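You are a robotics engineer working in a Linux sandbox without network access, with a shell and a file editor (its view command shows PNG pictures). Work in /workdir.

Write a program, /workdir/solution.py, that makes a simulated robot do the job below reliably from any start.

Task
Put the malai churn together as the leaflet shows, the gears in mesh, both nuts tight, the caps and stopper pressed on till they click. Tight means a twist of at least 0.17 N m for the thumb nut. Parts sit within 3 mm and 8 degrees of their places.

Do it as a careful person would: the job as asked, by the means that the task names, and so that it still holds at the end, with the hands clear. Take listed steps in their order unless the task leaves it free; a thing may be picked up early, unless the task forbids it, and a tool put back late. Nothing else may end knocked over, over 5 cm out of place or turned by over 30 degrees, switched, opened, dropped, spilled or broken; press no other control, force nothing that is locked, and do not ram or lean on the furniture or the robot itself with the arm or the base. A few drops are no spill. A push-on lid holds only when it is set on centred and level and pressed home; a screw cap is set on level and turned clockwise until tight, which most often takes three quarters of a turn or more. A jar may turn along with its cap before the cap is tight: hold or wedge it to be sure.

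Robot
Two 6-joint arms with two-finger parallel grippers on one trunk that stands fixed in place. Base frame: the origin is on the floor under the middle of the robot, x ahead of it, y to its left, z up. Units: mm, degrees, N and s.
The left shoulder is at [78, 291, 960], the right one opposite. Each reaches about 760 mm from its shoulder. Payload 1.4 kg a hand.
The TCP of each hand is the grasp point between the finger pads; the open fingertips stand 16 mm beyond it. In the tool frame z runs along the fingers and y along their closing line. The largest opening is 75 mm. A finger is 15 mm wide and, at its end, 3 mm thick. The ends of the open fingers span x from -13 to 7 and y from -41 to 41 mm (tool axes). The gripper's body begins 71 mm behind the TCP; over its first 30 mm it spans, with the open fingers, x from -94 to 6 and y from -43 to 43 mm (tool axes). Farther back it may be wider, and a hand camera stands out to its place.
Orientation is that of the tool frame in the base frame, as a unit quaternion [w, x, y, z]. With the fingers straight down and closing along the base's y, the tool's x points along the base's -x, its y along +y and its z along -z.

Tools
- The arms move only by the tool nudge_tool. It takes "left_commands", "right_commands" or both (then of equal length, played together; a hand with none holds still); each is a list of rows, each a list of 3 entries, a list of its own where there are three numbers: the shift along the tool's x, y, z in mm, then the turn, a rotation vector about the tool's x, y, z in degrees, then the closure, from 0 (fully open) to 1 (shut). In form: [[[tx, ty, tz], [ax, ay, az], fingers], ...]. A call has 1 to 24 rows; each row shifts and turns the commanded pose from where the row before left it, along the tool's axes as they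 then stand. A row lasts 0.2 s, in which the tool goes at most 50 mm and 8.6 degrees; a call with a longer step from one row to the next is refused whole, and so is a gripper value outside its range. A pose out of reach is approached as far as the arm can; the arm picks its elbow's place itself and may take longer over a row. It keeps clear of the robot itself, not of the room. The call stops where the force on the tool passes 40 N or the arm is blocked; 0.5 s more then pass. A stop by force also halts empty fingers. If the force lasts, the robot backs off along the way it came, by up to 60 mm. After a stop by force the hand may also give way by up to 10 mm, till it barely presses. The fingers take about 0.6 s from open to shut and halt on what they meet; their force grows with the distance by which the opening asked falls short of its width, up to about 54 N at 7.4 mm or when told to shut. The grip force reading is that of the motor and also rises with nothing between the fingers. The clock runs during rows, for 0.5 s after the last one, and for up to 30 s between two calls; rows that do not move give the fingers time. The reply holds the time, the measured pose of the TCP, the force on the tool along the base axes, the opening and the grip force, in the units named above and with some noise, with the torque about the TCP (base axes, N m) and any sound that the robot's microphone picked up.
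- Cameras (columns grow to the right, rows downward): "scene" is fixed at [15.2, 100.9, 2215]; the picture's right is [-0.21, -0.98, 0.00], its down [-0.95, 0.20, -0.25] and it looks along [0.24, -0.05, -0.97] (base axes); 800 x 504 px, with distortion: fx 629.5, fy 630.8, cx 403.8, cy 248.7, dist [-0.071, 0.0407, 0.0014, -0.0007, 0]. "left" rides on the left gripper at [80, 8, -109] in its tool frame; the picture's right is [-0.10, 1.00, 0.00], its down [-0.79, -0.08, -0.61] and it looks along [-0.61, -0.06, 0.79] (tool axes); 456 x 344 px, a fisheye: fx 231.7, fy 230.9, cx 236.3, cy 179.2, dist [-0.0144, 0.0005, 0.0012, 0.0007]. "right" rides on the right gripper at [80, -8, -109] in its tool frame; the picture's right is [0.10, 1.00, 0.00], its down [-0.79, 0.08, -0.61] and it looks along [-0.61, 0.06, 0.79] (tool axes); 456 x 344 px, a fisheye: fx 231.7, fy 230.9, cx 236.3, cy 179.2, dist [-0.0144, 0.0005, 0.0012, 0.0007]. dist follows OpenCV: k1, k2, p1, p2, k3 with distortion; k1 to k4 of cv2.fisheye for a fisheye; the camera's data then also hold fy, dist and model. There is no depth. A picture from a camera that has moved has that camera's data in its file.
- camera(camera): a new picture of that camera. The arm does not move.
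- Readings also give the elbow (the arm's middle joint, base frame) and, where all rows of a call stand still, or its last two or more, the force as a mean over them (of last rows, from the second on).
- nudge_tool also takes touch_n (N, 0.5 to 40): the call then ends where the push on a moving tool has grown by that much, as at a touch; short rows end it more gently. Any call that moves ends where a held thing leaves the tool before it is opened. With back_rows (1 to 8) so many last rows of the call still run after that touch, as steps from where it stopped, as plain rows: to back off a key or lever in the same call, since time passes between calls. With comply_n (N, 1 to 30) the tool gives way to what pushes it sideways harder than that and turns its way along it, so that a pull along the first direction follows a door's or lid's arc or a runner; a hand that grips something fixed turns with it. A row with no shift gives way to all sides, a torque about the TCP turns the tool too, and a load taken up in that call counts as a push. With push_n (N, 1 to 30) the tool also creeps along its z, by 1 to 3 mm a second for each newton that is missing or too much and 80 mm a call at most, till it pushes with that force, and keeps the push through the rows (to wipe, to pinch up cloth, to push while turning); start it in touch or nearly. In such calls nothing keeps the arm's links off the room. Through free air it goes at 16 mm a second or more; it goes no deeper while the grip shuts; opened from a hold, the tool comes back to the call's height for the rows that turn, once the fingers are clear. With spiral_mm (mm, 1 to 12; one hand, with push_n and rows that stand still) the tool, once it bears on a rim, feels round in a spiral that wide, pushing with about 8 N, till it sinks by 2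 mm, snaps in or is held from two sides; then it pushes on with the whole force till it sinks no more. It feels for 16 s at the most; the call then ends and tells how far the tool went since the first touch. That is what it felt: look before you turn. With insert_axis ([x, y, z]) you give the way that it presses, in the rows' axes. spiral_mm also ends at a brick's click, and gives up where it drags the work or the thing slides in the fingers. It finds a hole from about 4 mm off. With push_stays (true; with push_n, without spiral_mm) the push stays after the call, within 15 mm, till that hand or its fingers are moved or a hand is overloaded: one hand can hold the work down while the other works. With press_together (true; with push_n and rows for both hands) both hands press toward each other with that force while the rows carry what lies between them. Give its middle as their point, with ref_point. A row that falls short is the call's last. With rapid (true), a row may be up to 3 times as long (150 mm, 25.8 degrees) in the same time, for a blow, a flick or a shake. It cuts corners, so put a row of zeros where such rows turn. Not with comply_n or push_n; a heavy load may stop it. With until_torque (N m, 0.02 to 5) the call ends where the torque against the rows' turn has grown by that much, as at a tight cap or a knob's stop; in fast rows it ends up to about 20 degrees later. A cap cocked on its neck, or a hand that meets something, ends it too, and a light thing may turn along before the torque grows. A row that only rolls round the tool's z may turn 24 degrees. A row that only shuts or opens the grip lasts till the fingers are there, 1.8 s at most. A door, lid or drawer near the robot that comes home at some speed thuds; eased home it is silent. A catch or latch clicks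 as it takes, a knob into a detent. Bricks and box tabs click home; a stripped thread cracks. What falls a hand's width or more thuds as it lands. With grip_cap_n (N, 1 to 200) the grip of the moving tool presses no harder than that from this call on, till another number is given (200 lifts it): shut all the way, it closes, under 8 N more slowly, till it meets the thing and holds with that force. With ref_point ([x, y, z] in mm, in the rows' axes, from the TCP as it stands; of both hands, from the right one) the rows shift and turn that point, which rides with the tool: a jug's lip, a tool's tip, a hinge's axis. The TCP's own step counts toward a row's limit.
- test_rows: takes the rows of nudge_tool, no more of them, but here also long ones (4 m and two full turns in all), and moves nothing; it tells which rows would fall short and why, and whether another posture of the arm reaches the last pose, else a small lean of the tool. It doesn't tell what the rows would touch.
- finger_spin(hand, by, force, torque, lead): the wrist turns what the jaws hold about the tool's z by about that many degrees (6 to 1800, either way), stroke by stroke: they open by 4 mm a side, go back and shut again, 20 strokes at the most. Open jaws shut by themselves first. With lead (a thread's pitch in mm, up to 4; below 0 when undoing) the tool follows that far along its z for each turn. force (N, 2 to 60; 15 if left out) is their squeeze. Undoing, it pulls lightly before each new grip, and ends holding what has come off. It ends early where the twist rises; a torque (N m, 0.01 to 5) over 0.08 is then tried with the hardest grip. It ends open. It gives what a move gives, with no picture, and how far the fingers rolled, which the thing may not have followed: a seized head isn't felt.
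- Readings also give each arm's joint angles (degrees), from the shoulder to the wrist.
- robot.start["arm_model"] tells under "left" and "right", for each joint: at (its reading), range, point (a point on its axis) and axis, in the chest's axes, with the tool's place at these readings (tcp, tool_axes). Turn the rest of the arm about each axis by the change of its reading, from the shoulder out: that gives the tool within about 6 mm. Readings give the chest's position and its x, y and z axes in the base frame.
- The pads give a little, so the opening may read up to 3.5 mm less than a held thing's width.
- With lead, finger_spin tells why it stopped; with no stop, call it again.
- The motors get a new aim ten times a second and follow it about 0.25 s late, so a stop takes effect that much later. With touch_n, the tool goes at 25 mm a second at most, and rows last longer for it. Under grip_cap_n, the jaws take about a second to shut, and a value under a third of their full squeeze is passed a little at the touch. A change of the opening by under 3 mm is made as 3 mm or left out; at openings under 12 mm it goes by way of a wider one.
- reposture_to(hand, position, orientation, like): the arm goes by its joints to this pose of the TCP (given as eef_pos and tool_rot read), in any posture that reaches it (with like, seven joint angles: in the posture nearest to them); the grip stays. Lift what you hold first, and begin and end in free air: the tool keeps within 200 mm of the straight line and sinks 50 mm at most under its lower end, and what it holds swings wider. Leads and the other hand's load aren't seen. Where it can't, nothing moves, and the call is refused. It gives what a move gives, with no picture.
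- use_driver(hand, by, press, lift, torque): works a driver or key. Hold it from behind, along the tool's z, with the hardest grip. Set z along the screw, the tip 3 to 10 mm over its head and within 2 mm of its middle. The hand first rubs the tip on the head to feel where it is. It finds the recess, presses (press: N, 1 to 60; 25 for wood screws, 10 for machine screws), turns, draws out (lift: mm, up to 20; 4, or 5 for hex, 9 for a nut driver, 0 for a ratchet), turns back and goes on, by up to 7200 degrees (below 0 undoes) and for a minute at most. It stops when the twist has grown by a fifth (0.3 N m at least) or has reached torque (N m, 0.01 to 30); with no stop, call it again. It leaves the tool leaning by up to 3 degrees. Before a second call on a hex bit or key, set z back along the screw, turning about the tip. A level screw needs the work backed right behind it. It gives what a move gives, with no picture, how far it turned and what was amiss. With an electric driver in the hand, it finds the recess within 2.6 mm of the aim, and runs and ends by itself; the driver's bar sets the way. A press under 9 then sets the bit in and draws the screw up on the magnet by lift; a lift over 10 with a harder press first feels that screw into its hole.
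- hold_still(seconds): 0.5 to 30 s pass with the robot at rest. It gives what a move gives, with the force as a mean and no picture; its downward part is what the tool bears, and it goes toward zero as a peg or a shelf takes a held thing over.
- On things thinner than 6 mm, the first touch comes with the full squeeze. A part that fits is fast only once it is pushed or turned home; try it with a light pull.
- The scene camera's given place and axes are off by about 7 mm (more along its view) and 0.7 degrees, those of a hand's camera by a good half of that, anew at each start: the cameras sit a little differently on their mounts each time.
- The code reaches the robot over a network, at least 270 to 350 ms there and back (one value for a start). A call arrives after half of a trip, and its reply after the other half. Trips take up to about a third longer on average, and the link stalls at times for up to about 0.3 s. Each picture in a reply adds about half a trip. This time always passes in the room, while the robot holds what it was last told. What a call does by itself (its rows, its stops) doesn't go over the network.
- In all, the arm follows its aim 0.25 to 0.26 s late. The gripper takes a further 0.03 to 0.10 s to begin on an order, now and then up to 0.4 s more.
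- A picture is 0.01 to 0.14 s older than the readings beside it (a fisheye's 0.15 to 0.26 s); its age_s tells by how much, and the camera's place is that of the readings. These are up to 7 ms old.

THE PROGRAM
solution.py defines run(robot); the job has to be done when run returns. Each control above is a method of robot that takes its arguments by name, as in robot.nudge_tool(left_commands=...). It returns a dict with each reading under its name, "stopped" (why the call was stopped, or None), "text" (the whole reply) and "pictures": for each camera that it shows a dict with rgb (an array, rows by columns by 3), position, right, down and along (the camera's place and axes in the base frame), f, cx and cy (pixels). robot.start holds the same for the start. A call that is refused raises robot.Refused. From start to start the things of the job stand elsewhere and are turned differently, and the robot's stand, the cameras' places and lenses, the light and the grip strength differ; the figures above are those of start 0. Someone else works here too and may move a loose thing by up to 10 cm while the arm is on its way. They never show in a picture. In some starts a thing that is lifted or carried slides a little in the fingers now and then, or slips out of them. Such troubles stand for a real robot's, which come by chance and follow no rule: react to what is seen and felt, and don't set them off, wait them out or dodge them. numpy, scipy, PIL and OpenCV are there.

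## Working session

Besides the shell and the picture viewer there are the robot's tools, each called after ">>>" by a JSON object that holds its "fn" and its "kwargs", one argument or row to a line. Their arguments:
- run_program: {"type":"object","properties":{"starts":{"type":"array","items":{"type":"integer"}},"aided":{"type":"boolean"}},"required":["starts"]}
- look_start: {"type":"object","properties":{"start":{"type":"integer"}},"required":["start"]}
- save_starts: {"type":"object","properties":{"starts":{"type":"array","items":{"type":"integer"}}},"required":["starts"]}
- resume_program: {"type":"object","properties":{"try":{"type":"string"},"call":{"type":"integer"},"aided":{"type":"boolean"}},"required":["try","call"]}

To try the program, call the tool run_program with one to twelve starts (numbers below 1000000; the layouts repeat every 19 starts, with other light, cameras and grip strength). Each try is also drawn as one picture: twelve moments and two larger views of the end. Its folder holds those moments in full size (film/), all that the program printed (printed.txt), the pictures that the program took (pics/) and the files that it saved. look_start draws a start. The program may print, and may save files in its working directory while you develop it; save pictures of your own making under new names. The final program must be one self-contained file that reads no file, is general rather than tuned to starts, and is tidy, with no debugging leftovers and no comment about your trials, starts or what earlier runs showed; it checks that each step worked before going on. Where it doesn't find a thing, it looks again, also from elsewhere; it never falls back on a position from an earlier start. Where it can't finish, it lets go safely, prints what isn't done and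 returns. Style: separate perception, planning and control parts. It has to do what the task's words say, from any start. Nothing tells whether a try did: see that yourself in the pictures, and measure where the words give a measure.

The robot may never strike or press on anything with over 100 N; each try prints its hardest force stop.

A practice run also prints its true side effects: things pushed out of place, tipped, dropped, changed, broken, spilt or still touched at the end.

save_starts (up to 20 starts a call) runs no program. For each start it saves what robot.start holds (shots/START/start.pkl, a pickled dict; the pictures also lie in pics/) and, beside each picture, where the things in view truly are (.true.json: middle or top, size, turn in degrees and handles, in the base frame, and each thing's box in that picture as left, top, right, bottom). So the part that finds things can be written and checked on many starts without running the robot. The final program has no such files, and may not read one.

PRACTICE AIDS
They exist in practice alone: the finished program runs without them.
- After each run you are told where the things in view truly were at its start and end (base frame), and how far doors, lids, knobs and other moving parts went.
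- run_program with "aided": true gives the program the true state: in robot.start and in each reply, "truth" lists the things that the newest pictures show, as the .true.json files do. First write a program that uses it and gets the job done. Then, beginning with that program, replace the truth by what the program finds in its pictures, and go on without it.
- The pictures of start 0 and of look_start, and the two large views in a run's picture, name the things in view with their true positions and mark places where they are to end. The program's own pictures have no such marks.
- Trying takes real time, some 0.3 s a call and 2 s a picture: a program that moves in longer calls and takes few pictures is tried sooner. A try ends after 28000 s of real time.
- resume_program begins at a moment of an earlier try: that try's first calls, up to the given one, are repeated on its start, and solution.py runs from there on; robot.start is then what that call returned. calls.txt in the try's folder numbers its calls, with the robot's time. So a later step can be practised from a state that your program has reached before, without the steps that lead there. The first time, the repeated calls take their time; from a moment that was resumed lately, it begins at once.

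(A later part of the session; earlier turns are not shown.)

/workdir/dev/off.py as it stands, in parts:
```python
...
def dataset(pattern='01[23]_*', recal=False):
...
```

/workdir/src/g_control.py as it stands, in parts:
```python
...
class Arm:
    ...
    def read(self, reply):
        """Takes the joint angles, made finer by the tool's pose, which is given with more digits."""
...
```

```bash
cd /workdir; cat dev/common.py dev/m2.py dev/ck.py dev/harness.py dev/off.py dev/r1.py; ls runs shots
```

```text
SURVEY = [(300, 310, 965, 0, -8), (370, 330, 960, 40, 5), (300, 320, 965, 90, -5), (400, 300, 960, -25, 15), (330, 170, 965, -20, -6),
          (400, 130, 965, -85, 5), (270, 90, 975, -50, 10), (290, 250, 965, -100, -12)]
PARK = (260, 335, 1000, 10, 0)
AB = {'churn pot':'pot','churn spindle':'spindle','churn paddle':'paddle','paddle spacer':'spacer','churn lid':'lid','brass bush':'bush','small gear':'gear','thrust ring':'ring','crank gear':'crank','axle cap':'axle cap','spindle cap':'spindle cap','filler stopper':'stopper','thumb nut':'nut'}
def station(arm, x, y, z, yaw, lean):
    s = 1 if arm.hand == 'left' else -1
    return arm.kin.ik(pose([x, s * y, z], rot(EZ * s * yaw) @ rot(-EY * lean) @ DOWN))
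def setup(robot):
    rig = Rig(robot); world = World(); views = []
    for arm in rig.arms: arm.follow([station(arm, *PARK)])
    for arm in rig.arms:
        TAG[0] = 'mount'; vs = []
        arm.follow([station(arm, 330, 300, 960, 0, 10)])
        for w in (20, 48, 75): arm.open_to(w); vs.append(arm.look())
        arm.mount, sc = find_mount(vs, arm.mount); log('mount', sc)
        TAG[0] = 'survey'
        for st in SURVEY:
            arm.follow([station(arm, *st)]); views.append(arm.look())
        arm.follow([station(arm, *PARK)])
    TAG[0] = None
    boards = [find_board([v for v in views if v.arm is arm], side)[0] for arm, side in zip(rig.arms, (1, -1))]
    log('cal', calibrate(rig.arms, views, boards, boards, (25, 18, 12, 8, 5, 3, 3, 2, 2)))
    world.bodies += boards
    parts = []
    for t in robot.start['truth']:
        if t['name'] not in AB: continue
        n = AB[t['name']]; z = 750 if t['foot_top_z'][0] > 745 else 740; best = []
        for dy in {'gear': [90], 'crank': [0, 180], 'spindle': [30]}.get(n, [0]):
            b = Body(n, SOLIDS[n], upright(t['centre'][:2] + [z], t['yaw'] + dy)); b.odd = t.get('tilt', 0)
            best.append((fit(b, views, information([1, 1, .3, .3, .3, 2]), boards, (3, 2)), b))
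        parts.append(max(best, key=lambda b: b[0])[1])
    world.bodies += parts
    pot = [p for p in parts if p.name == 'pot'][0]; sp = [p for p in parts if p.name == 'spindle'][0]
    world.bodies.append(Body('holder', SOLIDS['holder'], sp.T.copy()))
    world.wall = pot.T[1, 3] - 605
    for dy in (-100, 100): world.bodies.append(Body('leaf', LEAFLET, upright([pot.T[0, 3] + 180, pot.T[1, 3] + dy, 740], 0)))
    return rig, world, parts
def run(robot):
    try: print(os.listdir('/workdir/dev')[:2], os.getcwd())
    except Exception as e: print(e)
    rig, world, parts = setup(robot)
    job = Job(rig, world); left, right = rig.arms
    P = lambda n, k=0: sorted([p for p in parts if p.name == n], key=lambda p: (p.odd, p.T[0, 3]))[k]
    pot, spindle, lid = P('pot'), P('spindle'), P('lid')
    job.assembly.append(pot)
    if pot.T[0, 3] > 400:
        hold = HOLDS['pot']; goal = upright((360, np.clip(pot.T[1, 3], -10, 20), TABLE), heading(pot.T[:3, 0]) + wrap(-45 - heading(pot.T[:3, 0]), 180)); best = []
        pl = job.planner(left, width=24, ignore=[pot])
        for a in (60, 90, 120, -60, -90, -120):
            for f in (90, -90):
                g = upright((0, 0, 0), a) @ pose((55.4, 0, hold.tips + TIP), rot(EZ * f) @ DOWN)
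                r = [job.rate(pl, T @ g, 40 * EZ) for T in (pot.T, goal)]
                if None not in r: best.append((sum(r), g))
        g = max(best, key=lambda b: b[0])[1]
        left.open_to(24); job.travel(left, left.kin.ik(shifted(pot.T @ g, 40 * EZ))); job.see_churn(left.look(), True)
        job.glide(left, pot.T @ g); left.open_to(0); log('pot held', left.width)
        left.held = Held(pot, inv(left.T) @ pot.T); left.burden = 11.0
        T = shifted(left.T, 30 * EZ); job.glide(left, T, free=False); log('up', difference(left.T, T), left.force); left.look()
        T = shifted(goal @ inv(left.held.T), 30 * EZ); job.glide(left, T, free=False); log('over', difference(left.T, T), left.force)
        T = shifted(goal @ inv(left.held.T), 15 * EZ); job.glide(left, T, free=False); log('down', difference(left.T, T), left.force)
        left.burden = 0; job.glide(left, goal @ inv(left.held.T), .3, False); left.relax(); pot.T = left.T @ left.held.T; left.held = None
        left.open_to(24); job.glide(left, shifted(left.T, 45 * EZ)); job.views = []; job.see_churn(left.look(), True)
    on = [(spindle, SPINDLE_TOP)]; O = (0, 0); six = range(0, 360, 60)
    steps = [(left, Place(spindle, pot, O, SOCKET_TOP - COLLAR, [(pot, SOCKET_TOP)], (30, 210))),
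             (left, Place(P('paddle'), spindle, O, 24.7, on, (-30, 150), 12)),
             (left, Place(P('spacer'), spindle, O, 43, on, drop=6)),
             (left, Place(P('paddle', 1), spindle, O, 51, on, (30, 210), 4)),
             (left, Place(lid, pot, O, RIM, on + [(pot, STUD_TOP)], (0, 180))),
             (right, Place(P('ring'), lid, (0, AXLE), BOSS_TOP, [(lid, AXLE_TOP)], drop=4)),
             (right, Place(P('bush'), lid, O, 0.1, on + [(lid, LID_TOP)], press=25)),
             (right, Place(P('stopper'), lid, (0, FILLER), 0.3, [(lid, LID_TOP)], press=25)),
             (right, Place(P('crank'), lid, (0, AXLE), BOSS_TOP + 4, [(lid, AXLE_TOP)], (0,), 2)),
             (right, Place(P('gear'), spindle, O, 94.3, on, six, 2)),
             (right, Place(P('spindle cap'), spindle, O, 112.4, on, press=25)),
             (right, Place(P('axle cap'), lid, (0, AXLE), 28.2, [(lid, AXLE_TOP)], press=25)),
             (right, Place(P('nut'), pot, (STUD, 0), RIM + LID_TOP + 6, [(pot, STUD_TOP)])),
             (right, Place(P('nut', 1), pot, (-STUD, 0), RIM + LID_TOP + 6, [(pot, STUD_TOP)]))]
    last = left
    for arm, place in steps:
        if place.part.odd > 2: log('skip', place.part.name); continue
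        if arm is not last: job.travel(last, station(last, *PARK)); last = arm
        save_ck((job, steps), f'ck_{len(CALLS)}.pkl'); TAG[0] = place.part.name; log('=====', place.part.name)
        try: job.mount_part(arm, place)
        except Trouble as e:
            log('TROUBLE', e); save_ck((job, arm, place), f'ck_{len(CALLS)}t.pkl')
            if arm.held: break
        log('truth', [(t['centre'], t['yaw'], t.get('tilt'), t['foot_top_z']) for k, v in robot.truth.items() if AB.get(k) in (place.part.name, 'pot') for t in v])
# ---- checkpoints ----
import pickle, zlib, io
def _named():
    d = {('S', k): v for k, v in SOLIDS.items()}; d.update({('S', 'SLAB'): SLAB, ('S', 'BOARD'): BOARD, ('S', 'LEAFLET'): LEAFLET})
    d.update({('H', k): v for k, v in HOLDS.items()})
    d.update({('C', k): v for k, v in globals().items() if isinstance(v, type) and v.__module__ == Body.__module__})
    return d
def _new(c): return c.__new__(c)
def save_ck(obj, path):
    ids = {id(v): k for k, v in _named().items()}; ids[id(_new)] = ('F', '_new')
    class P(pickle.Pickler):
        def persistent_id(s, o):
            if type(o).__name__ in ('Logged', 'FakeRobot'): return ('R', 0)
            return ids.get(id(o))
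        def reducer_override(s, o):
            if id(type(o)) in ids and not isinstance(o, (type, Exception)):
                st = dict(o.__dict__)
                if isinstance(o, View): st.pop('light', None); st.pop('tints', None); st.pop('colours', None)
                return _new, (type(o),), st
            return NotImplemented
    f = io.BytesIO(); P(f).dump(obj); open(path, 'wb').write(zlib.compress(f.getvalue(), 1))
def load_ck(path, robot=None):
    d = _named(); d[('R', 0)] = robot; made = []
    def new(c): o = c.__new__(c); made.append(o); return o
    d[('F', '_new')] = new
    class U(pickle.Unpickler):
        def persistent_load(s, k): return d[tuple(k)]
    obj = U(io.BytesIO(zlib.decompress(open(path, 'rb').read()))).load()
    for o in made:
        if isinstance(o, View): o.light = cv2.GaussianBlur(LINEAR[o.rgb], (0, 0), 0.6); o.tints = {}
    return obj
# ---- dev harness ----
import pickle, time, traceback, os, sys
np.set_printoptions(precision=2, suppress=True, linewidth=170)
CALLS, LOOKS, NOTES, TAG = [], [], [], [None]
LOGF = open('log.txt', 'w')
def log(*a):
    print(f'[{len(CALLS)} {time.process_time():.0f}s]', *a, file=LOGF, flush=True)
class Logged:
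    def __init__(s, robot): s.robot = robot; s.start = robot.start; s.Refused = robot.Refused; s.truth = {}; s.note(robot.start)
    def note(s, r):
        seen = {}
        for t in r.get('truth') or []: seen.setdefault(t['name'], []).append(t)
        s.truth.update(seen)
    def __getattr__(s, name):
        def f(**kw):
            r = getattr(s.robot, name)(**kw); s.note(r)
            k = {a: b for a, b in r.items() if a != 'pictures'}
            k['pictures'] = {c: {a: b for a, b in p.items() if a != 'rgb'} for c, p in (r.get('pictures') or {}).items()}
            CALLS.append((name, kw, k)); return r
        return f
_look = Arm.look
def look(self):
    v = _look(self); v.call = len(CALLS)
    LOOKS.append(dict(call=len(CALLS), hand=self.hand, q=v.q, width=v.width, strangers=v.strangers, tag=TAG[0], errors=self.kin.errors.copy(), mount=self.mount.copy(), strain=self.aim - self.reading))
    return v
Arm.look = look
_learn = Friction.learn
def learn(self, way, load, lead):
    NOTES.append(('friction', id(self), way.copy(), load.copy(), lead.copy(), self.lead(way, load))); _learn(self, way, load, lead)
Friction.learn = learn
SENDS = []
_send = Arm.send
def send(self, aims, **o):
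    rec = dict(hand=self.hand, by=sys._getframe(1).f_code.co_name, call=len(CALLS), aim0=self.aim.copy(), r0=self.reading.copy(), q0=self.q.copy(), aims=np.array(aims), way=self.way.copy(),
               held=self.held.body.name if self.held else None, burden=self.burden, terms=self.friction.terms.copy(), goal=sys._getframe(1).f_locals.get('last'), load=self.kin.gravity(self.q))
    try: return _send(self, aims, **o)
    finally: rec.update(r1=self.reading.copy(), q1=self.q.copy(), load1=self.kin.gravity(self.q), force=self.force.copy()); SENDS.append(rec)
Arm.send = send
_run = run
def run(robot):
    lg = Logged(robot)
    try: _run(lg)
    except Exception: log(traceback.format_exc()); print(traceback.format_exc()[-150:])
    finally:
        st = {a: b for a, b in robot.start.items() if a != 'pictures'}
        st['pictures'] = {c: {a: b for a, b in p.items() if a != 'rgb'} for c, p in (robot.start.get('pictures') or {}).items()}
        pickle.dump(dict(start=st, calls=CALLS, looks=LOOKS, notes=NOTES, sends=SENDS), open('log.pkl', 'wb'))
"""offline loader: exec src, give fake arms and views from a logged run"""
import glob, pickle, sys, os, time, json
def log(*a): print(*a)
for f in sorted(glob.glob('/workdir/src/*.py')): exec(compile(open(f).read(), f, 'exec'))
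exec(open('/workdir/dev/ck.py').read())
np.set_printoptions(precision=2, suppress=True, linewidth=190)
class FakeRobot:
    def __init__(s, start): s.start = start
def load_run(path):
    path = glob.glob(f'/workdir/runs/{path}*')[0] if not os.path.isdir(path) else path
    L = pickle.load(open(path + '/log.pkl', 'rb')); L['path'] = path
    files = sorted((f for f in glob.glob(path + '/pics/*.png') if not f.split('/')[-1].startswith('000')), key=lambda f: int(f.split('/')[-1].split('_')[0]))
    for lk, f in zip(L['looks'][::-1], files[::-1]): lk['file'] = f; assert lk['hand'] in f
    L['rig'] = Rig(FakeRobot(L['start']))
    return L
def view_of(L, lk, keep=False):
    arm = L['rig'].arms[HANDS.index(lk['hand'])]
    pic = dict(L['calls'][lk['call'] - 1][2]['pictures'][lk['hand']])
    pic['rgb'] = cv2.imread(lk['file'])[..., ::-1].copy()
    arm.q, arm.width = lk['q'], lk['width']
    arm.mount = lk['mount']
    if not keep and len(lk['errors']) == 17: arm.kin.errors = lk['errors']
    v = View(pic, arm, lk['strangers']); v.tag, v.call = lk['tag'], lk['call']
    return v
def sheet(ims, cols, name, scale=1):
    h = max(i.shape[0] for i in ims); w = max(i.shape[1] for i in ims)
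    rows = -(-len(ims) // cols); S = np.zeros((rows * h, cols * w, 3), np.uint8)
    for k, i in enumerate(ims): S[k // cols * h:k // cols * h + i.shape[0], k % cols * w:k % cols * w + i.shape[1]] = i
    if scale != 1: S = cv2.resize(S, None, fx=scale, fy=scale, interpolation=cv2.INTER_AREA if scale < 1 else cv2.INTER_CUBIC)
    cv2.imwrite('/workdir/tmp/' + name + '.png', S[..., ::-1])
def zoom(v, centre, half, size=300, bodies=(), others=(), text=None, gain=1.0, extra=()):
    """crop round a 3d point; half in mm"""
    c = v.project(np.array(centre, float)); hp = half * v.focal[0] / np.linalg.norm(centre - v.T[:3, 3]); k = size / 2 / hp
    M = np.array([[k, 0, size / 2 - k * c[0]], [0, k, size / 2 - k * c[1]]])
    im = cv2.warpAffine(v.rgb, M, (size, size), flags=cv2.INTER_CUBIC)
    if gain != 1: im = (255 * (im / 255.) ** (1 / gain)).astype(np.uint8)
    for b in bodies:
        e = edges_of(b, v, [o for o in others if o is not b])
        if e is not None:
            for p in e.uv * k + M[:, 2]: cv2.circle(im, tuple(np.rint(p * 16).astype(int).tolist()), 10, (0, 255, 0), -1, cv2.LINE_AA, 4)
    for P, col in extra:
        for p in v.project(np.atleast_2d(P)) * k + M[:, 2]: cv2.circle(im, tuple(np.rint(p * 16).astype(int).tolist()), 14, col, -1, cv2.LINE_AA, 4)
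    if text: cv2.putText(im, text, (3, 13), cv2.FONT_HERSHEY_SIMPLEX, .42, (255, 0, 255), 1, cv2.LINE_AA)
    return im
def truth_of(L):
    T={}
    for r in [L['start']]+[c[2] for c in L['calls']]:
        seen={}
        for t in r.get('truth') or []: seen.setdefault(t['name'],[]).append(t)
        for k,v in seen.items(): T.setdefault(k,v)
    return T
def overlay(v, bodies, k=2):
    im = cv2.resize(v.rgb, None, fx=k, fy=k, interpolation=cv2.INTER_CUBIC)
    for b in bodies:
        e = edges_of(b, v, [o for o in bodies if o is not b])
        if e is not None:
            for p in (e.uv + .5) * k - .5: cv2.circle(im, tuple(np.rint(p * 16).astype(int).tolist()), 12, (255, 0, 255), -1, cv2.LINE_AA, 4)
    return im
def dataset(pattern='01[23]_*', recal=False):
    out=[]
    for path in sorted(glob.glob('/workdir/runs/'+pattern)):
        L=load_run(path); arms=L['rig'].arms
        al=[view_of(L,lk) for lk in L['looks'] if lk['tag']!='mount']; vs=[v for v in al if v.tag=='survey']
        if recal or not os.path.exists(path+'/cal.pkl'):
            boards=[find_board([v for v in vs if v.arm is arm],side)[1] for arm,side in zip(arms,(1,-1))]
            for views,rs in ((vs,(25,18,12,8,5,3,3,2,2)),(al,(5,3,3,2,2,2))):
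                for v in al: v.locate()
                calibrate(arms,views,boards,boards,rs)
            pickle.dump(dict(errors=[a.kin.errors for a in arms],boards=[b.T for b in boards]),open(path+'/cal.pkl','wb'))
        c=pickle.load(open(path+'/cal.pkl','rb'))
        for a,e in zip(arms,c['errors']): a.kin.errors=e.copy()
        for v in al: v.locate()
        L['views']=al; L['boards']=[Body('board',BOARD,t) for t in c['boards']]; L['n']=int(path.split('start')[-1])
        L['parts']=[t for t in L['start']['truth'] if 'board' not in t['name'] and 'leaf' not in t['name']]
        out.append(L)
    return out
def near_views(L, c, dmax=215):
    c=np.array(c,float); vs=[v for v in L['views'] if np.linalg.norm(v.T[:3,3]-c)<dmax and v.shows(v.project(c+np.array([[0,0,0],[12,0,0],[-12,0,0],[0,12,0],[0,-12,0]]))).all()]
    return sorted(vs,key=lambda v:np.linalg.norm(v.T[:3,3]-c))
AB = {'churn pot':'pot','churn spindle':'spindle','churn paddle':'paddle','paddle spacer':'spacer','churn lid':'lid','brass bush':'bush','small gear':'gear','thrust ring':'ring','crank gear':'crank','axle cap':'axle cap','spindle cap':'spindle cap','filler stopper':'stopper','thumb nut':'nut'}
exec(open('/workdir/dev/off.py').read())
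def scene(L):
    vs=[v for v in L['views'] if v.tag=='survey']; W=World(); W.boards=L['boards']
    for arm in L['rig'].arms: arm.white=table_colour([v for v in vs if v.arm is arm],W.boards)
    W.front,W.wall=find_table_edges(vs,W.boards); sl,leaf=find_leaflet(vs,W.boards); W.fixtures.append(leaf)
    sp,pot=find_pot(vs,(180,-300),(700,300)); ss,spindle,holder=find_spindle(vs,W.boards); W.parts+=[pot,spindle,holder]
    return W,vs,(sl,sp,ss)
if __name__=='__main__':
  for path in sorted(glob.glob('/workdir/runs/01[23]_*')):
    L=dataset(path.split('/')[-1])[0]; t0=time.time(); W,vs,sc=scene(L); pot,spindle,_=W.parts; leaf=W.fixtures[1]
    T={AB[t['name']]:t for t in L['parts']}; c=np.array(T['pot']['centre']); lf=truth_of(L).get('churn leaflet',[dict(centre=[0,0,0],yaw=0)])[0]
    print(L['n'],np.round(sc,2),'front',W.front-c[0],'wall',W.wall-c[1],'pot',(pot.T[:3,3]-c)[:2].round(1),round(wrap(heading(pot.T[:3,0])-T['pot']['yaw'],180),1),'spi',(spindle.T[:3,3]-T['spindle']['centre'])[:2].round(1),apply(inv(W.boards[0].T),spindle.T[:3,3])[:2].round(1),round(wrap(heading(W.boards[0].T[:3,0])-T['spindle']['yaw'],60)),'leaf',(apply(leaf.T,[96,0,0])-lf['centre'])[:2].round(),round(heading(leaf.T[:3,0])-lf['yaw']-90),'%.1fs'%(time.time()-t0))
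runs:
002_start12
003_start4
004_start12
004_start16
004_start23
004_start4
005_start15
005_start23
005_start4
006_start12
006_start4
007_start12
007_start4
008_start12
008_start4
009_start4
010_start4
011_start0
011_start1
012_start0
012_start1
012_start3
012_start4
013_start10
013_start11
013_start2
013_start5
013_start6
013_start7
013_start8
013_start9
014_start13
014_start4
015_start13
015_start4
016_start4

shots:
0
1
10
11
12
13
14
15
16
17
18
2
3
4
5
6
7
8
9
```

```bash
cd /workdir; ls start0 start0/pics pics runs/016_start4 runs/016_start4/film; ls runs/016_start4/pics | head -5; cat runs/016_start4/log.txt | cut -c1-200 | head -120
```

```text
pics:

runs/016_start4:
calls.txt
ck_113.pkl
ck_142.pkl
ck_142t.pkl
ck_143.pkl
ck_143t.pkl
ck_173.pkl
ck_173t.pkl
ck_209.pkl
ck_256t.pkl
ck_50.pkl
ck_78.pkl
film
film.png
log.pkl
log.txt
pics
printed.txt
solution.py

runs/016_start4/film:
00_0s.png
01_28s.png
02_49s.png
03_79s.png
04_106s.png
05_128s.png
06_162s.png
07_193s.png
08_240s.png
09_297s.png
10_350s.png
11_419s.png

start0:
pics

start0/pics:
000_left.json
000_left.png
000_right.json
000_right.png
000_scene.json
000_scene.png
000_left.json
000_left.png
000_right.json
000_right.png
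000_scene.json
[9 1s] mount 0.9265722728631398
[33 1s] mount 0.8978467852588857
[50 2s] cal 0.7879831438046254
[50 3s] ===== spindle
[53 3s] pick spindle score 0.50 [ 1.5  -0.52  0.05  0.11 -0.1   0.01]
[55 3s]  at [ 0.5   0.13  1.3  -0.01  0.12  0.  ]
[56 3s]  closed [ 0.71  0.03  1.36 -0.02  0.02 -0.05] 6.8 8.1
[58 3s]  held 0.61 [ 0.39 -0.16 -0.53  0.15 -0.03 -1.87] now [  0.67  -0.14 104.78] [ 0.14 -0.15 -0.  ]
[62 3s]  held 0.58 [-0.6  -0.01 -0.27  0.01 -0.37 -0.26] now [  0.07  -0.14 104.51] [ 0.14 -0.52 -0.  ]
[62 3s]  pot 0.67 [ 0.71 -1.26 -0.08 -0.17 -0.24  0.33] [395.77  41.45 739.78]
[65 3s]  held 0.59 [ 0.17  0.08  0.02 -0.03  0.07 -0.22] now [  0.24  -0.06 104.54] [ 0.11 -0.46  0.  ]
[65 3s]  pot 0.65 [ 0.3  -0.67 -0.05 -0.1   0.12 -0.03] [396.07  40.78 739.73]
[65 3s]  hover gap 4.7 miss [ 2.63 -3.  ] turn [-0.15 -0.   -0.33]
[66 3s]    trim [ 2.63 -3.  ] [-0.62 -0.07 -0.34] [-0.58  0.01 -0.29] [ 0.02  0.02 -0.02] [1.7 1.7 1.2]
[67 3s]  held 0.53 [ 0.4  -0.09  0.01  0.08  0.21 -0.03] now [  0.64  -0.15 104.54] [ 0.19 -0.25 -0.  ]
[67 3s]  pot 0.64 [ 0.32 -0.29 -0.11 -0.1  -0.19  0.02] [396.4   40.49 739.63]
[67 3s]  hover gap 4.8 miss [-0.01 -0.95] turn [-0.07  0.33 -0.03]
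[68 3s]    trim [-0.01 -0.95] [-0.1  -0.15 -0.04] [ 0.04 -0.09  0.02] [ 0.02  0.01 -0.01] [1.74 1.78 1.24]
[69 3s]    trim [ 0.52 -0.65] [-0.13 -0.02 -0.03] [-0.23  0.01 -0.  ] [-0.01 -0.01 -0.01] [1.88 1.84 1.24]
[70 3s]    trim [-0.63  0.26] [ 0.11 -0.05 -0.03] [ 0.04  0.   -0.02] [ 0.04 -0.02  0.03] [1.78 1.84 1.24]
[71 3s]  held 0.56 [ 0.24 -0.17  0.01  0.11  0.12  0.04] now [  0.88  -0.32 104.55] [ 0.3  -0.13  0.  ]
[71 3s]  pot 0.65 [-0.1  -0.16 -0.05 -0.13 -0.03  0.18] [396.29  40.33 739.58]
[71 3s]  hover gap 4.9 miss [-0.36 -0.18] turn [-0.2   0.37  0.24]
[72 3s]  dip to 6.2 of 5.0 [-3.7  3.5  0.8]
[73 3s]  lower 16.325587259240592 13.34367037870345 [ 5.3 -6.7  0.2]
[73 3s]  DOWN [-0.72  1.15  0.98  0.13  0.17  0.17] [ 5.3 -6.7  0.2]
[78 3s]  pot 0.67 [ 0.26  0.52 -0.17  0.03 -0.12  0.01] [396.55  40.84 739.4 ]
[78 3s]  spindle 0.53 [  -0.31   -0.18    6.31   -0.53    0.17 -151.82] top [  0.54  -0.23 126.8 ]
[78 3s] PLACED spindle 0.56 [-0.24 -0.04 -0.08 -0.01  0.03 -0.76]
[78 3s] truth [([396.0, 43.0, 792.0], -43.0, 0, [740.0, 844.0]), ([396.0, 43.0, 806.0], 136.0, 0, [746.0, 866.0])]
[78 3s] ===== paddle
[82 3s] pick paddle score 0.83 [ 0.42  0.67  0.05 -0.01  0.31  0.08]
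[84 3s]  at [-2.34 -0.99  2.13  0.29 -0.12  0.16]
[85 3s]    trim [2.32 0.95] [-0.58 -0.07 -0.  ] [-1.    0.02  0.  ] [-0.15 -0.02  0.02] [1.85 1.9  1.24]
[86 3s]    trim [-0.99 -1.82] [ 0.4  -0.38 -0.  ] [ 0.57 -0.32 -0.04] [ 0.01 -0.06 -0.  ] [1.55 1.9  1.24]
[87 3s]  closed [-0.83  0.56  2.25  0.33 -0.71  0.34] 20.4 21.8
[89 3s]  held 0.78 [-0.09  0.1  -0.8  -0.27 -0.46 -0.16] now [-0.29  0.19 24.49] [-0.73  0.12  0.  ]
[91 4s]  held 0.72 [-0.48 -0.1   0.62  0.34 -0.47  0.26] now [-0.78  0.09 25.11] [-0.39 -0.36  0.  ]
[91 4s]  pot 0.71 [-1.78  0.79 -0.17 -0.03  0.45  0.03] [394.77  41.63 739.23]
[91 4s]  spindle 0.54 [  -0.19   -0.21    6.31   -0.46    0.14 -153.77] top [  0.54  -0.25 126.81]
[94 4s]  held 0.79 [-0.09 -0.08  0.13  0.2   0.01  0.1 ] now [-0.86  0.01 25.24] [-0.19 -0.35  0.  ]
[94 4s]  pot 0.72 [ 0.1   0.09  0.1   0.4   0.36 -0.11] [394.87  41.72 739.34]
[94 4s]  spindle 0.53 [   0.05   -0.25    6.32   -0.23    0.16 -154.53] top [  0.45  -0.4  126.82]
[94 4s]  hover gap 5.1 miss [ 2.41 -1.27] turn [ 0.33 -0.14 -0.62]
[95 4s]    trim [ 2.41 -1.27] [-0.52  0.07 -0.62] [-0.48 -0.   -0.75] [-0.01 -0.05  0.05] [1.38 1.95 1.24]
[96 4s]  held 0.78 [-0.04 -0.06  0.08  0.16  0.1   0.07] now [-0.9  -0.05 25.32] [-0.03 -0.25  0.  ]
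[96 4s]  pot 0.70 [ 0.36 -0.28  0.01 -0.01  0.02 -0.1 ] [395.23  41.44 739.35]
[96 4s]  spindle 0.52 [   0.34   -0.19    6.33   -0.1     0.18 -154.88] top [  0.55  -0.42 126.83]
[96 4s]  hover gap 4.9 miss [ 0.75 -0.4 ] turn [ 0.53 -0.03 -0.25]
[97 4s]    trim [ 0.75 -0.4 ] [-0.16  0.01 -0.25] [ 0.07 -0.01 -0.09] [-0.01  0.03 -0.06] [1.42 2.02 1.11]
[98 4s]    trim [ 0.74 -0.51] [-0.18 -0.   -0.17] [-0.11 -0.01 -0.07] [-0.06 -0.03  0.01] [1.65 2.02 1.27]
[99 4s]    trim [ 0.04 -0.53] [-0.07 -0.14 -0.16] [-0.08 -0.29  0.06] [ 0.01 -0.   -0.03] [1.71 2.02 1.27]
[100 4s]    trim [0.36 0.56] [ 0.04  0.16 -0.21] [0.09 0.13 0.  ] [ 0.03 -0.01 -0.01] [1.71 1.88 1.27]
[101 4s]    trim [0.5  0.19] [-0.04  0.11 -0.18] [-0.09  0.07  0.  ] [-0.01 -0.03  0.02] [1.65 1.91 1.27]
[102 4s]  held 0.77 [-0.01 -0.02  0.08  0.09  0.08  0.02] now [-0.91 -0.07 25.4 ] [ 0.06 -0.17  0.  ]
[102 4s]  pot 0.71 [-0.03 -0.12  0.08 -0.22 -0.06  0.13] [395.2   41.32 739.43]
[102 4s]  spindle 0.49 [   0.64   -0.02    6.32    0.54    0.11 -155.06] top [ -0.13  -0.36 126.82]
[102 4s]  hover gap 5.2 miss [-0.51  1.06] turn [ 0.2  -0.48 -0.23]
[103 4s]  dip to 3.3 of 5.0 [-1.   0.4  1.7]
[104 4s]  dip to 8.6 of 5.0 [-3.1  2.7  0.7]
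[105 4s]  lower 77.17308940279372 25.0948214242203 [ 8.2 -5.7  0.1]
[106 4s]  lower 52.07826797857342 24.046833274698656 [ 1.3 -0.6  2.4]
[107 4s]  lower 28.031434703874766 24.634352841327654 [0.2 0.  3.2]
[108 4s]  lower 3.397081862547111 3.934941628963429 [-1.  -0.6  2.5]
[108 4s]  DOWN [ 0.22  0.53  9.47 -0.2  -0.02  0.21] [-1.  -0.6  2.5]
[113 4s]  pot 0.73 [-0.04  1.01  0.16  0.46 -0.17 -0.08] [395.16  42.33 739.59]
[113 4s]  spindle 0.51 [   0.1     0.25    6.29    0.06    0.47 -154.94] top [  0.17  -0.46 126.79]
[113 4s] PLACED paddle 0.76 [ 0.12 -0.1   1.86  0.1  -0.05 -0.04]
[113 4s] truth [([396.0, 43.0, 792.0], -43.0, 0, [740.0, 844.0]), ([262.0, 431.0, 751.0], 116.0, 90, [731.0, 771.0]), ([396.0, 43.0, 779.0], -48.0, 0, [770.0, 789.0])]
[113 4s] ===== spacer
[117 4s] pick spacer score 0.68 [ 0.53  0.09  0.1  -0.02 -0.04 -0.57]
[119 4s]  at [-2.06  0.63  0.66 -0.03 -0.05  0.24]
[120 4s]    trim [ 2.05 -0.62] [-0.39 -0.45 -0.01] [-0.41 -0.39 -0.03] [-0.03 -0.03 -0.01] [1.65 1.94 1.27]
[121 4s]  closed [-0.26  1.08  0.57 -0.05 -0.54  0.18] 18.0 19.7
[123 4s]  held 0.48 [-0.44 -0.05 -0.25  0.03  1.12 -0.07] now [-0.13 -0.01 17.34] [-0.4  1.6  0. ]
[126 4s]  held 0.55 [ 0.07  0.03 -0.13  0.03 -1.15  0.  ] now [-0.05  0.02 17.21] [-0.37  0.45  0.  ]
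[126 4s]  pot 0.71 [ 0.72 -0.09 -0.02 -0.2  -0.53  0.08] [395.88  42.23 739.57]
[126 4s]  spindle 0.58 [  -0.01    0.33    6.29   -0.13    0.64 -153.03] top [  0.41  -0.58 126.78]
[129 4s]  held 0.63 [ 0.02  0.07  0.05  0.04 -0.6   0.03] now [-0.03  0.09 17.26] [-0.33 -0.15  0.  ]
[129 4s]  pot 0.68 [ 0.53 -0.38  0.28 -0.01  0.07 -0.03] [396.41  41.86 739.85]
[129 5s]  spindle 0.57 [   0.07    0.31    6.3    -0.02    0.63 -151.22] top [  0.35  -0.62 126.8 ]
[129 5s]  hover gap 2.3 miss [ 0.82 -3.14] turn [ 0.31 -0.61  1.5 ]
[130 5s]    trim [ 0.82 -3.14] [-0.61 -0.54 -0.02] [-0.81 -0.53 -0.01] [ 0.02  0.06 -0.01] [1.63 2.   1.27]
[131 5s]    trim [-0.59  0.62] [0.18 0.02 0.04] [ 0.19 -0.01  0.01] [ 0.02  0.03 -0.06] [1.44 2.02 1.27]
[132 5s]    trim [-0.05  0.38] [0.06 0.08 0.05] [0.06 0.07 0.01] [ 0.02  0.   -0.02] [1.44 2.02 1.27]
[133 5s]  held 0.63 [-0.01  0.04  0.03  0.04 -0.4   0.03] now [-0.04  0.13 17.29] [-0.29 -0.54 -0.  ]
[133 5s]  pot 0.68 [-0.12 -0.55 -0.38 -0.03 -0.03  0.04] [396.29  41.3  739.47]
[133 5s]  spindle 0.57 [   0.1     0.16    6.31   -0.02    0.6  -148.1 ] top [  0.39  -0.73 126.81]
[133 5s]  hover gap 1.9 miss [-0.3  -0.28] turn [ 1.3  -0.74  4.75]
[134 5s]  dip to 6.8 of 5.0 [-1.5  2.4  1.8]
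[135 5s]  lower 66.72821974951103 23.848307049777645 [0.9 0.5 2.6]
[136 5s]  lower 42.87991269973338 24.483972894293743 [-0.6  0.   2.6]
[137 5s]  lower 18.39593980543964 17.983995960143147 [ 0.5 -0.5  4.3]
[137 5s]  DOWN [-0.32 -0.7   4.41 -0.22  0.01  0.06] [ 0.5 -0.5  4.3]
[142 5s]  pot 0.70 [-0.17  0.24 -0.26 -0.09 -0.03  0.09] [396.12  41.54 739.21]
[142 5s]  spindle 0.53 [  -0.2     0.1     6.3    -0.5     0.61 -149.03] top [  0.81  -0.61 126.79]
[142 5s] PLACED spacer 0.59 [-0.   -0.09  1.61 -0.01  0.02  0.31]
[142 5s] truth [([396.0, 43.0, 792.0], -43.0, 0, [740.0, 844.0]), ([396.0, 42.0, 792.0], -45.0, 0, [788.0, 796.0])]
[142 5s] skip paddle
[142 5s] ===== lid
[142 5s] TROUBLE no way to take the lid
[142 5s] truth [([396.0, 43.0, 792.0], -43.0, 0, [740.0, 844.0]), ([494.0, 337.0, 769.0], -90.0, 0, [750.0, 787.0])]
[143 5s] ===== ring
[143 5s] TROUBLE no way to take the ring
[143 5s] truth [([396.0, 43.0, 792.0], -43.0, 0, [740.0, 844.0]), ([474.0, -279.0, 752.0], 29.0, 0, [750.0, 754.0])]
[143 5s] ===== bush
[143 5s] TROUBLE no way to take the bush
[143 5s] truth [([396.0, 43.0, 792.0], -43.0, 0, [740.0, 844.0]), ([405.0, -334.0, 757.0], 164.0, 0, [750.0, 764.0])]
[143 5s] ===== stopper
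[143 5s] TROUBLE no way to take the stopper
[143 5s] truth [([396.0, 43.0, 792.0], -43.0, 0, [740.0, 844.0]), ([322.0, -334.0, 758.0], -152.0, 0, [750.0, 766.0])]
[143 5s] ===== crank
[143 5s] TROUBLE no way to take the crank
[143 5s] truth [([396.0, 43.0, 792.0], -43.0, 0, [740.0, 844.0]), ([549.0, -227.0, 771.0], -113.0, 0, [750.0, 792.0])]
[143 5s] ===== gear
[143 5s] TROUBLE no way to take the gear
[143 5s] truth [([396.0, 43.0, 792.0], -43.0, 0, [740.0, 844.0]), ([410.0, -198.0, 759.0], 94.0, 0, [750.0, 768.0])]
[143 5s] ===== spindle cap
[146 5s] pick spindle cap score 0.60 [ 0.63  0.1  -0.08 -0.04  0.07  1.45]
[148 5s]  at [-2.77 -0.41 -0.19 -0.16  0.62  0.25]
```

View /workdir/start0/pics/000_scene.png

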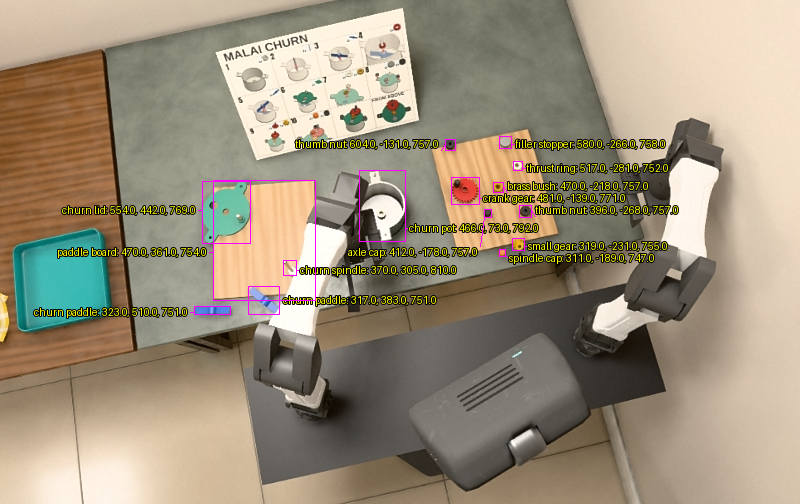

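```bash
cd /workdir; sed -n 120,260p runs/016_start4/log.txt | cut -c1-260 | grep -v trim; python3 - <<'E'
exec(open('/workdir/dev/off.py').read())
for p in sorted(glob.glob('runs/01[23]_*'))[:1]:
    L=dataset(p.split('/')[-1])[0]
    import collections
    print(collections.Counter(str(v.tag) for v in L['views']))
    for t in L['parts']: print(t)
E
```

```text
[148 5s]  at [-2.77 -0.41 -0.19 -0.16  0.62  0.25]
[150 5s]  closed [ 0.21 -0.2  -0.73 -0.08 -0.09  0.24] 15.0 15.9
[152 5s]  held 0.55 [-0.3  -0.01 -0.43 -0.    0.13 -0.01] now [-0.03  0.   18.35] [-0.1   0.23 -0.  ]
[154 5s]  held 0.68 [-0.45 -0.    0.78  0.01  0.1  -0.  ] now [-0.48 -0.   19.12] [-0.08  0.34 -0.  ]
[154 5s]  pot 0.75 [-0.63  2.61  0.85  0.51  0.36  0.16] [395.48  44.16 740.05]
[154 5s]  spindle 0.50 [  -0.22    0.03    6.3    -0.56    0.49 -150.98] top [  0.8   -0.5  126.79]
[157 6s]  held 0.58 [-0.13  0.02 -0.17 -0.02 -0.28  0.01] now [-0.61  0.02 18.95] [-0.1   0.06 -0.  ]
[157 6s]  pot 0.72 [-0.36  0.45 -0.23  0.12  0.   -0.18] [395.13  44.6  739.83]
[157 6s]  spindle 0.47 [  -0.14   -0.03    6.31   -0.55    0.37 -152.02] top [  0.82  -0.39 126.8 ]
[157 6s]  hover gap 3.7 miss [0.86 1.54] turn [ 0.36 -0.01 -1.16]
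[160 6s]  held 0.64 [ 0.05  0.03 -0.16 -0.01 -0.22 -0.  ] now [-0.56  0.04 18.8 ] [-0.1  -0.16  0.  ]
[160 6s]  pot 0.72 [-0.81  0.05  0.04  0.08  0.18 -0.04] [394.32  44.65 739.87]
[160 6s]  spindle 0.45 [  -0.06   -0.02    6.31   -0.55    0.27 -152.34] top [  0.86  -0.23 126.8 ]
[160 6s]  hover gap 4.1 miss [-0.3  0.1] turn [ 0.22  0.38 -1.51]
[161 6s]  dip to 2.4 of 5.0 [-0.9  0.2  3.2]
[162 6s]  dip to 6.1 of 5.0 [-5.  -2.9  2.1]
[163 6s]  lower 3.953761171349015 0.9170313799809264 [8.9 6.9 1.6]
[163 6s]  DOWN [ 0.22 -0.69  1.04  0.05 -0.24  0.15] [8.9 6.9 1.6]
[165 6s]    press 8 [ 2.4  2.3 11.9] [393.6   44.03 879.38] 1.5301333778704418 15.0 
[166 6s]  PRESSED [ 0.23 -0.45  1.46  0.15 -0.3   0.07] [0.6 0.4 2.6]
[167 6s]    !! None  snap
[167 6s]    press 14 [-0.2 -0.3 17.1] [394.31  42.67 879.09] 1.0866654477128463 15.0  snap
[168 6s]  PRESSED [ 1.52 -1.67 -0.01 -0.39 -0.77  0.09] [2.1 1.2 2.8]
[173 6s]  pot 0.74 [ 1.23 -0.8  -0.22 -0.03  0.04 -0.  ] [395.55  43.85 739.65]
[173 6s]  spindle 0.25 [   0.03    0.05    6.3     0.08    0.05 -152.5 ] top [ -0.07  -0.05 126.8 ]
[173 6s] PLACED spindle cap 0.67 [ 0.05 -0.2  -0.06  0.05  0.08  0.5 ]
[173 6s] truth [([396.0, 43.0, 792.0], -43.0, 0, [740.0, 844.0]), ([396.0, 43.0, 865.0], -166.0, 0, [858.0, 873.0])]
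[173 6s] ===== axle cap
[173 6s] TROUBLE no way to take the axle cap
[173 6s] truth [([396.0, 43.0, 792.0], -43.0, 0, [740.0, 844.0]), ([263.0, -317.0, 747.0], -82.0, 0, [740.0, 755.0])]
[173 6s] ===== nut
[176 6s] pick nut score 0.49 [-0.06  0.28  0.1  -0.01 -0.04 -1.78]
[178 6s]  at [-2.04 -0.89  0.68 -0.11  0.34 -0.02]
[181 6s]  closed [-0.51 -0.53  0.51 -0.06 -0.05 -0.02] 22.8 25.1
[183 6s]  held 0.44 [-1.22  0.01  0.19  0.08  0.72 -0.12] now [-1.88  0.02 21.7 ] [0.   0.76 0.  ]
[185 6s]  held 0.48 [-0.13 -0.02  0.05 -0.   -1.07  0.  ] now [-2.    0.01 21.74] [-0.   -0.31  0.  ]
[185 6s]  pot 0.62 [-0.39 -1.57 -0.08 -0.77 -0.04  0.13] [395.16  42.29 739.57]
[185 6s]  spindle 0.27 [  -0.13   -0.      6.3     0.12   -0.25 -152.16] top [ -0.4    0.33 126.8 ]
[188 6s]  held 0.28 [-0.04 -0.03 -0.05  0.01 -0.17 -0.  ] now [-2.05 -0.02 21.69] [ 0.01 -0.48  0.  ]
[188 6s]  pot 0.59 [-0.48  0.32 -0.4  -0.54 -0.15  0.01] [394.67  42.6  739.17]
[188 6s]  spindle 0.33 [  -0.43   -0.09    6.3    -0.43   -0.43 -150.34] top [  0.04   0.72 126.8 ]
[188 6s]  hover gap 2.3 miss [1.79 1.68] turn [-0.18 -0.32 -0.21]
[192 6s]  held 0.25 [-0.07 -0.03  0.01  0.01 -0.1  -0.  ] now [-2.11 -0.05 21.7 ] [ 0.01 -0.59  0.  ]
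[192 6s]  pot 0.59 [-0.28  0.01 -0.07  0.23  0.57 -0.19] [394.39  42.62 739.1 ]
[192 6s]  spindle 0.43 [  -0.47   -0.17    6.3    -0.58   -0.95 -147.29] top [ -0.01   1.52 126.78]
[192 6s]  hover gap 3.5 miss [ 0.66 -0.11] turn [-0.39  0.66 -0.36]
[196 6s]  held 0.29 [-0.06 -0.01  0.04  0.01 -0.09 -0.01] now [-2.17 -0.06 21.75] [ 0.02 -0.67  0.  ]
[196 6s]  pot 0.62 [-0.35  0.37  0.08  0.13  0.19 -0.06] [394.04  42.98 739.17]
[196 7s]  spindle 0.45 [  -0.39   -0.16    6.3    -0.58   -1.01 -145.03] top [  0.01   1.65 126.78]
[196 7s]  hover gap 3.3 miss [0.01 0.03] turn [-0.14  1.02 -0.46]
[197 7s]  dip to 0.3 of 3.4 [-1.7 -0.5  2.4]
[198 7s]  dip to 1.5 of 3.4 [ 0.2 -0.1  3.2]
[199 7s]  dip to 3.9 of 3.4 [-4.4 -2.2  3.1]
[200 7s]  lower 3.4421692709811396 -0.014527454579251753 [-0.1 -0.4  3.2]
[200 7s]  DOWN [ 0.49 -0.73  1.46 -0.13 -0.49  0.3 ] [-0.1 -0.4  3.2]
[202 7s]    !! the wrist has no room to roll 
[202 7s]  SPIN the wrist has no room to roll , -0.15]
left_wrist_torque: [0.05, -0.05, -0.04]
left_width: 27.5
left_finger_force: 0.1
left_joint angles: [-9.6, -4.3, 0.0, 105.2, 81.7, 92.8, 2.6]
left_elbow: [60.1, 300.0, 1223.1]
right_eef_pos: [453.6, -8.9, 856.9]
right_tool_rot: [-0.011, 0.597, 0.802, -0.023]
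right_ft_force: [-5.4, -3.2, 2.8]
right_mean force: [-4.31, -2.64, 3.02]
right_wrist_torque: [-0.13, -0.04, 0.04]
right_width: 22.8
right_finger_force: 18.4
right_joint angles: [31.4, 55.2, 0.0, 51.6, 76.2, 89.8, 104.7]
right_elbow: [262.1, -176.0, 1111.0]
chest position: [-0.0, -0.1, 959.8]
chest axes: [[1.0, 0.0, 0.0001], [0.0, 1.0, 0.0], [-0.0001, 0.0, 1.0]]
fingers rolled: 0.0
strokes: 0
stopped: the wrist has no room to roll
[204 7s]    !! the wrist has no room to roll 
[204 7s]  SPIN the wrist has no room to roll 0.27, 0.13]
left_wrist_torque: [0.06, -0.06, -0.03]
left_width: 27.5
left_finger_force: 0.1
left_joint angles: [-9.6, -4.3, 0.0, 105.2, 81.7, 92.7, 2.6]
left_elbow: [60.1, 300.0, 1223.1]
right_eef_pos: [453.7, -8.8, 856.9]
right_tool_rot: [-0.012, 0.597, 0.802, -0.023]
right_ft_force: [-6.7, -3.8, 3.5]
right_mean force: [-5.35, -3.01, 2.9]
right_wrist_torque: [-0.06, -0.2, 0.0]
right_width: 22.8
right_finger_force: 18.5
right_joint angles: [31.4, 55.3, 0.0, 51.5, 76.2, 89.7, 104.7]
right_elbow: [262.1, -176.1, 1110.1]
chest position: [-0.0, -0.1, 959.8]
chest axes: [[1.0, 0.0, 0.0001], [0.0, 1.0, 0.0], [-0.0001, 0.0, 1.0]]
fingers rolled: 0.0
strokes: 0
stopped: the wrist has no room to roll
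[209 7s]  pot 0.30 [ 2.63 -1.01  0.03 -0.3  -1.51  0.86] [396.66  41.98 739.21]
[209 7s]  spindle 0.10 [   0.06   -0.      6.3     0.06    0.11 -144.39] top [  0.01  -0.2  126.8 ]
[209 7s] PLACED nut 0.18 [0.46 0.16 2.23 0.04 0.08 0.13]
[209 7s] truth [([397.0, 42.0, 792.0], -42.0, 0, [740.0, 844.0]), ([452.0, -7.0, 844.0], 40.0, 0, [837.0, 852.0]), ([419.0, -291.0, 757.0], -160.0, 0, [750.0, 765.0])]
[209 7s] ===== nut
[213 7s] pick nut score 0.45 [ 0.58  0.56  0.08  0.01 -0.03  0.06]
[215 7s]  at [-2.06  1.24 -4.98  0.02  0.51 -0.7 ]
[223 7s]  closed [-2.46  4.07 -4.66  0.03  0.55 -1.68] 22.8 25.1
[225 7s]  held 0.38 [ 0.78 -0.01  0.13  0.03 -0.06  0.05] now [-1.68  0.06 16.22] [-0.43 -0.64  0.  ]
[230 7s]  held 0.40 [-0.04  0.    0.06  0.04  0.04  0.  ] now [-1.72  0.06 16.28] [-0.4 -0.6  0. ]
[230 7s]  pot 0.62 [-1.36 -0.36 -0.29  0.15  0.76 -0.08] [395.31  41.61 738.92]
[230 7s]  spindle 0.32 [  -0.31   -0.06    6.3    -0.84   -0.01 -143.7 ] top [  0.96   0.37 126.79]
[233 7s]  held 0.46 [ 0.08  0.06 -0.02  0.04 -0.03  0.01] now [-1.64  0.12 16.26] [-0.36 -0.63  0.  ]
[233 7s]  pot 0.31 [ 0.12 -0.7   0.17  0.46  0.13 -0.66] [395.42  40.91 739.09]
[233 7s]  spindle 0.34 [  -0.39   -0.09    6.3    -1.3    -0.16 -143.37] top [  1.5    0.81 126.78]
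[233 7s]  hover gap 3.9 miss [-6.   -7.34] turn [-1.17  1.07  0.25]
[241 7s]  held 0.43 [-0.07 -0.01  0.02  0.01  0.02  0.01] now [-1.71  0.11 16.29] [-0.35 -0.61  0.  ]
[241 7s]  pot 0.61 [ 1.02 -0.36  0.55 -0.07  0.12  0.24] [396.44  40.55 739.64]
[241 7s]  spindle 0.40 [  -0.51   -0.07    6.3    -1.26   -0.26 -142.99] top [  1.27   0.96 126.78]
Counter({'survey': 16, "('churn pot', 0)": 4, "('churn spindle', 1)": 3, "('churn paddle', 2)": 3, "('churn paddle', 3)": 3, "('churn lid', 5)": 3, "('paddle spacer', 4)": 3, "('small gear', 7)": 3, "('thumb nut', 13)": 3, "('brass bush', 6)": 3, "('thrust ring', 8)": 3, "('filler stopper', 12)": 3, "('crank gear', 9)": 3, "('axle cap', 10)": 3, "('spindle cap', 11)": 3, "('thumb nut', 14)": 1})
{'name': 'churn pot', 'centre': [466.0, 73.0, 792.0], 'size': [170.0, 114.0, 104.0], 'yaw': 178.0, 'tilt': 0, 'foot_top_z': [740.0, 844.0]}
{'name': 'churn spindle', 'centre': [370.0, 305.0, 810.0], 'size': [18.0, 18.0, 120.0], 'yaw': -98.0, 'tilt': 0, 'foot_top_z': [750.0, 870.0]}
{'name': 'churn paddle', 'centre': [317.0, 383.0, 751.0], 'size': [90.0, 22.0, 18.0], 'yaw': -140.0, 'tilt': 90, 'foot_top_z': [731.0, 770.0]}
{'name': 'churn paddle', 'centre': [323.0, 510.0, 751.0], 'size': [90.0, 22.0, 18.0], 'yaw': -102.0, 'tilt': 90, 'foot_top_z': [731.0, 770.0]}
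{'name': 'paddle spacer', 'centre': [464.0, 241.0, 754.0], 'size': [20.0, 20.0, 8.0], 'yaw': 150.0, 'tilt': 0, 'foot_top_z': [750.0, 758.0]}
{'name': 'churn lid', 'centre': [554.0, 442.0, 769.0], 'size': [172.0, 118.0, 37.0], 'yaw': 140.0, 'tilt': 0, 'foot_top_z': [750.0, 787.0]}
{'name': 'brass bush', 'centre': [470.0, -218.0, 757.0], 'size': [24.0, 24.0, 14.0], 'yaw': -141.0, 'tilt': 0, 'foot_top_z': [750.0, 764.0]}
{'name': 'small gear', 'centre': [319.0, -231.0, 755.0], 'size': [27.0, 28.0, 18.0], 'yaw': 2.0, 'tilt': 39, 'foot_top_z': [740.0, 771.0]}
{'name': 'thrust ring', 'centre': [517.0, -281.0, 752.0], 'size': [23.0, 23.0, 4.0], 'yaw': -73.0, 'tilt': 0, 'foot_top_z': [750.0, 754.0]}
{'name': 'crank gear', 'centre': [481.0, -139.0, 771.0], 'size': [66.0, 66.0, 42.0], 'yaw': -35.0, 'tilt': 0, 'foot_top_z': [750.0, 792.0]}
{'name': 'axle cap', 'centre': [412.0, -178.0, 757.0], 'size': [18.0, 18.0, 15.0], 'yaw': 89.0, 'tilt': 0, 'foot_top_z': [750.0, 765.0]}
{'name': 'spindle cap', 'centre': [311.0, -189.0, 747.0], 'size': [16.0, 16.0, 15.0], 'yaw': 47.0, 'tilt': 0, 'foot_top_z': [740.0, 755.0]}
{'name': 'filler stopper', 'centre': [580.0, -266.0, 758.0], 'size': [27.0, 27.0, 16.0], 'yaw': -159.0, 'tilt': 0, 'foot_top_z': [750.0, 766.0]}
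{'name': 'thumb nut', 'centre': [396.0, -268.0, 757.0], 'size': [25.0, 25.0, 15.0], 'yaw': -164.0, 'tilt': 0, 'foot_top_z': [750.0, 765.0]}
{'name': 'thumb nut', 'centre': [604.0, -131.0, 757.0], 'size': [25.0, 25.0, 15.0], 'yaw': -16.0, 'tilt': 0, 'foot_top_z': [750.0, 765.0]}
```

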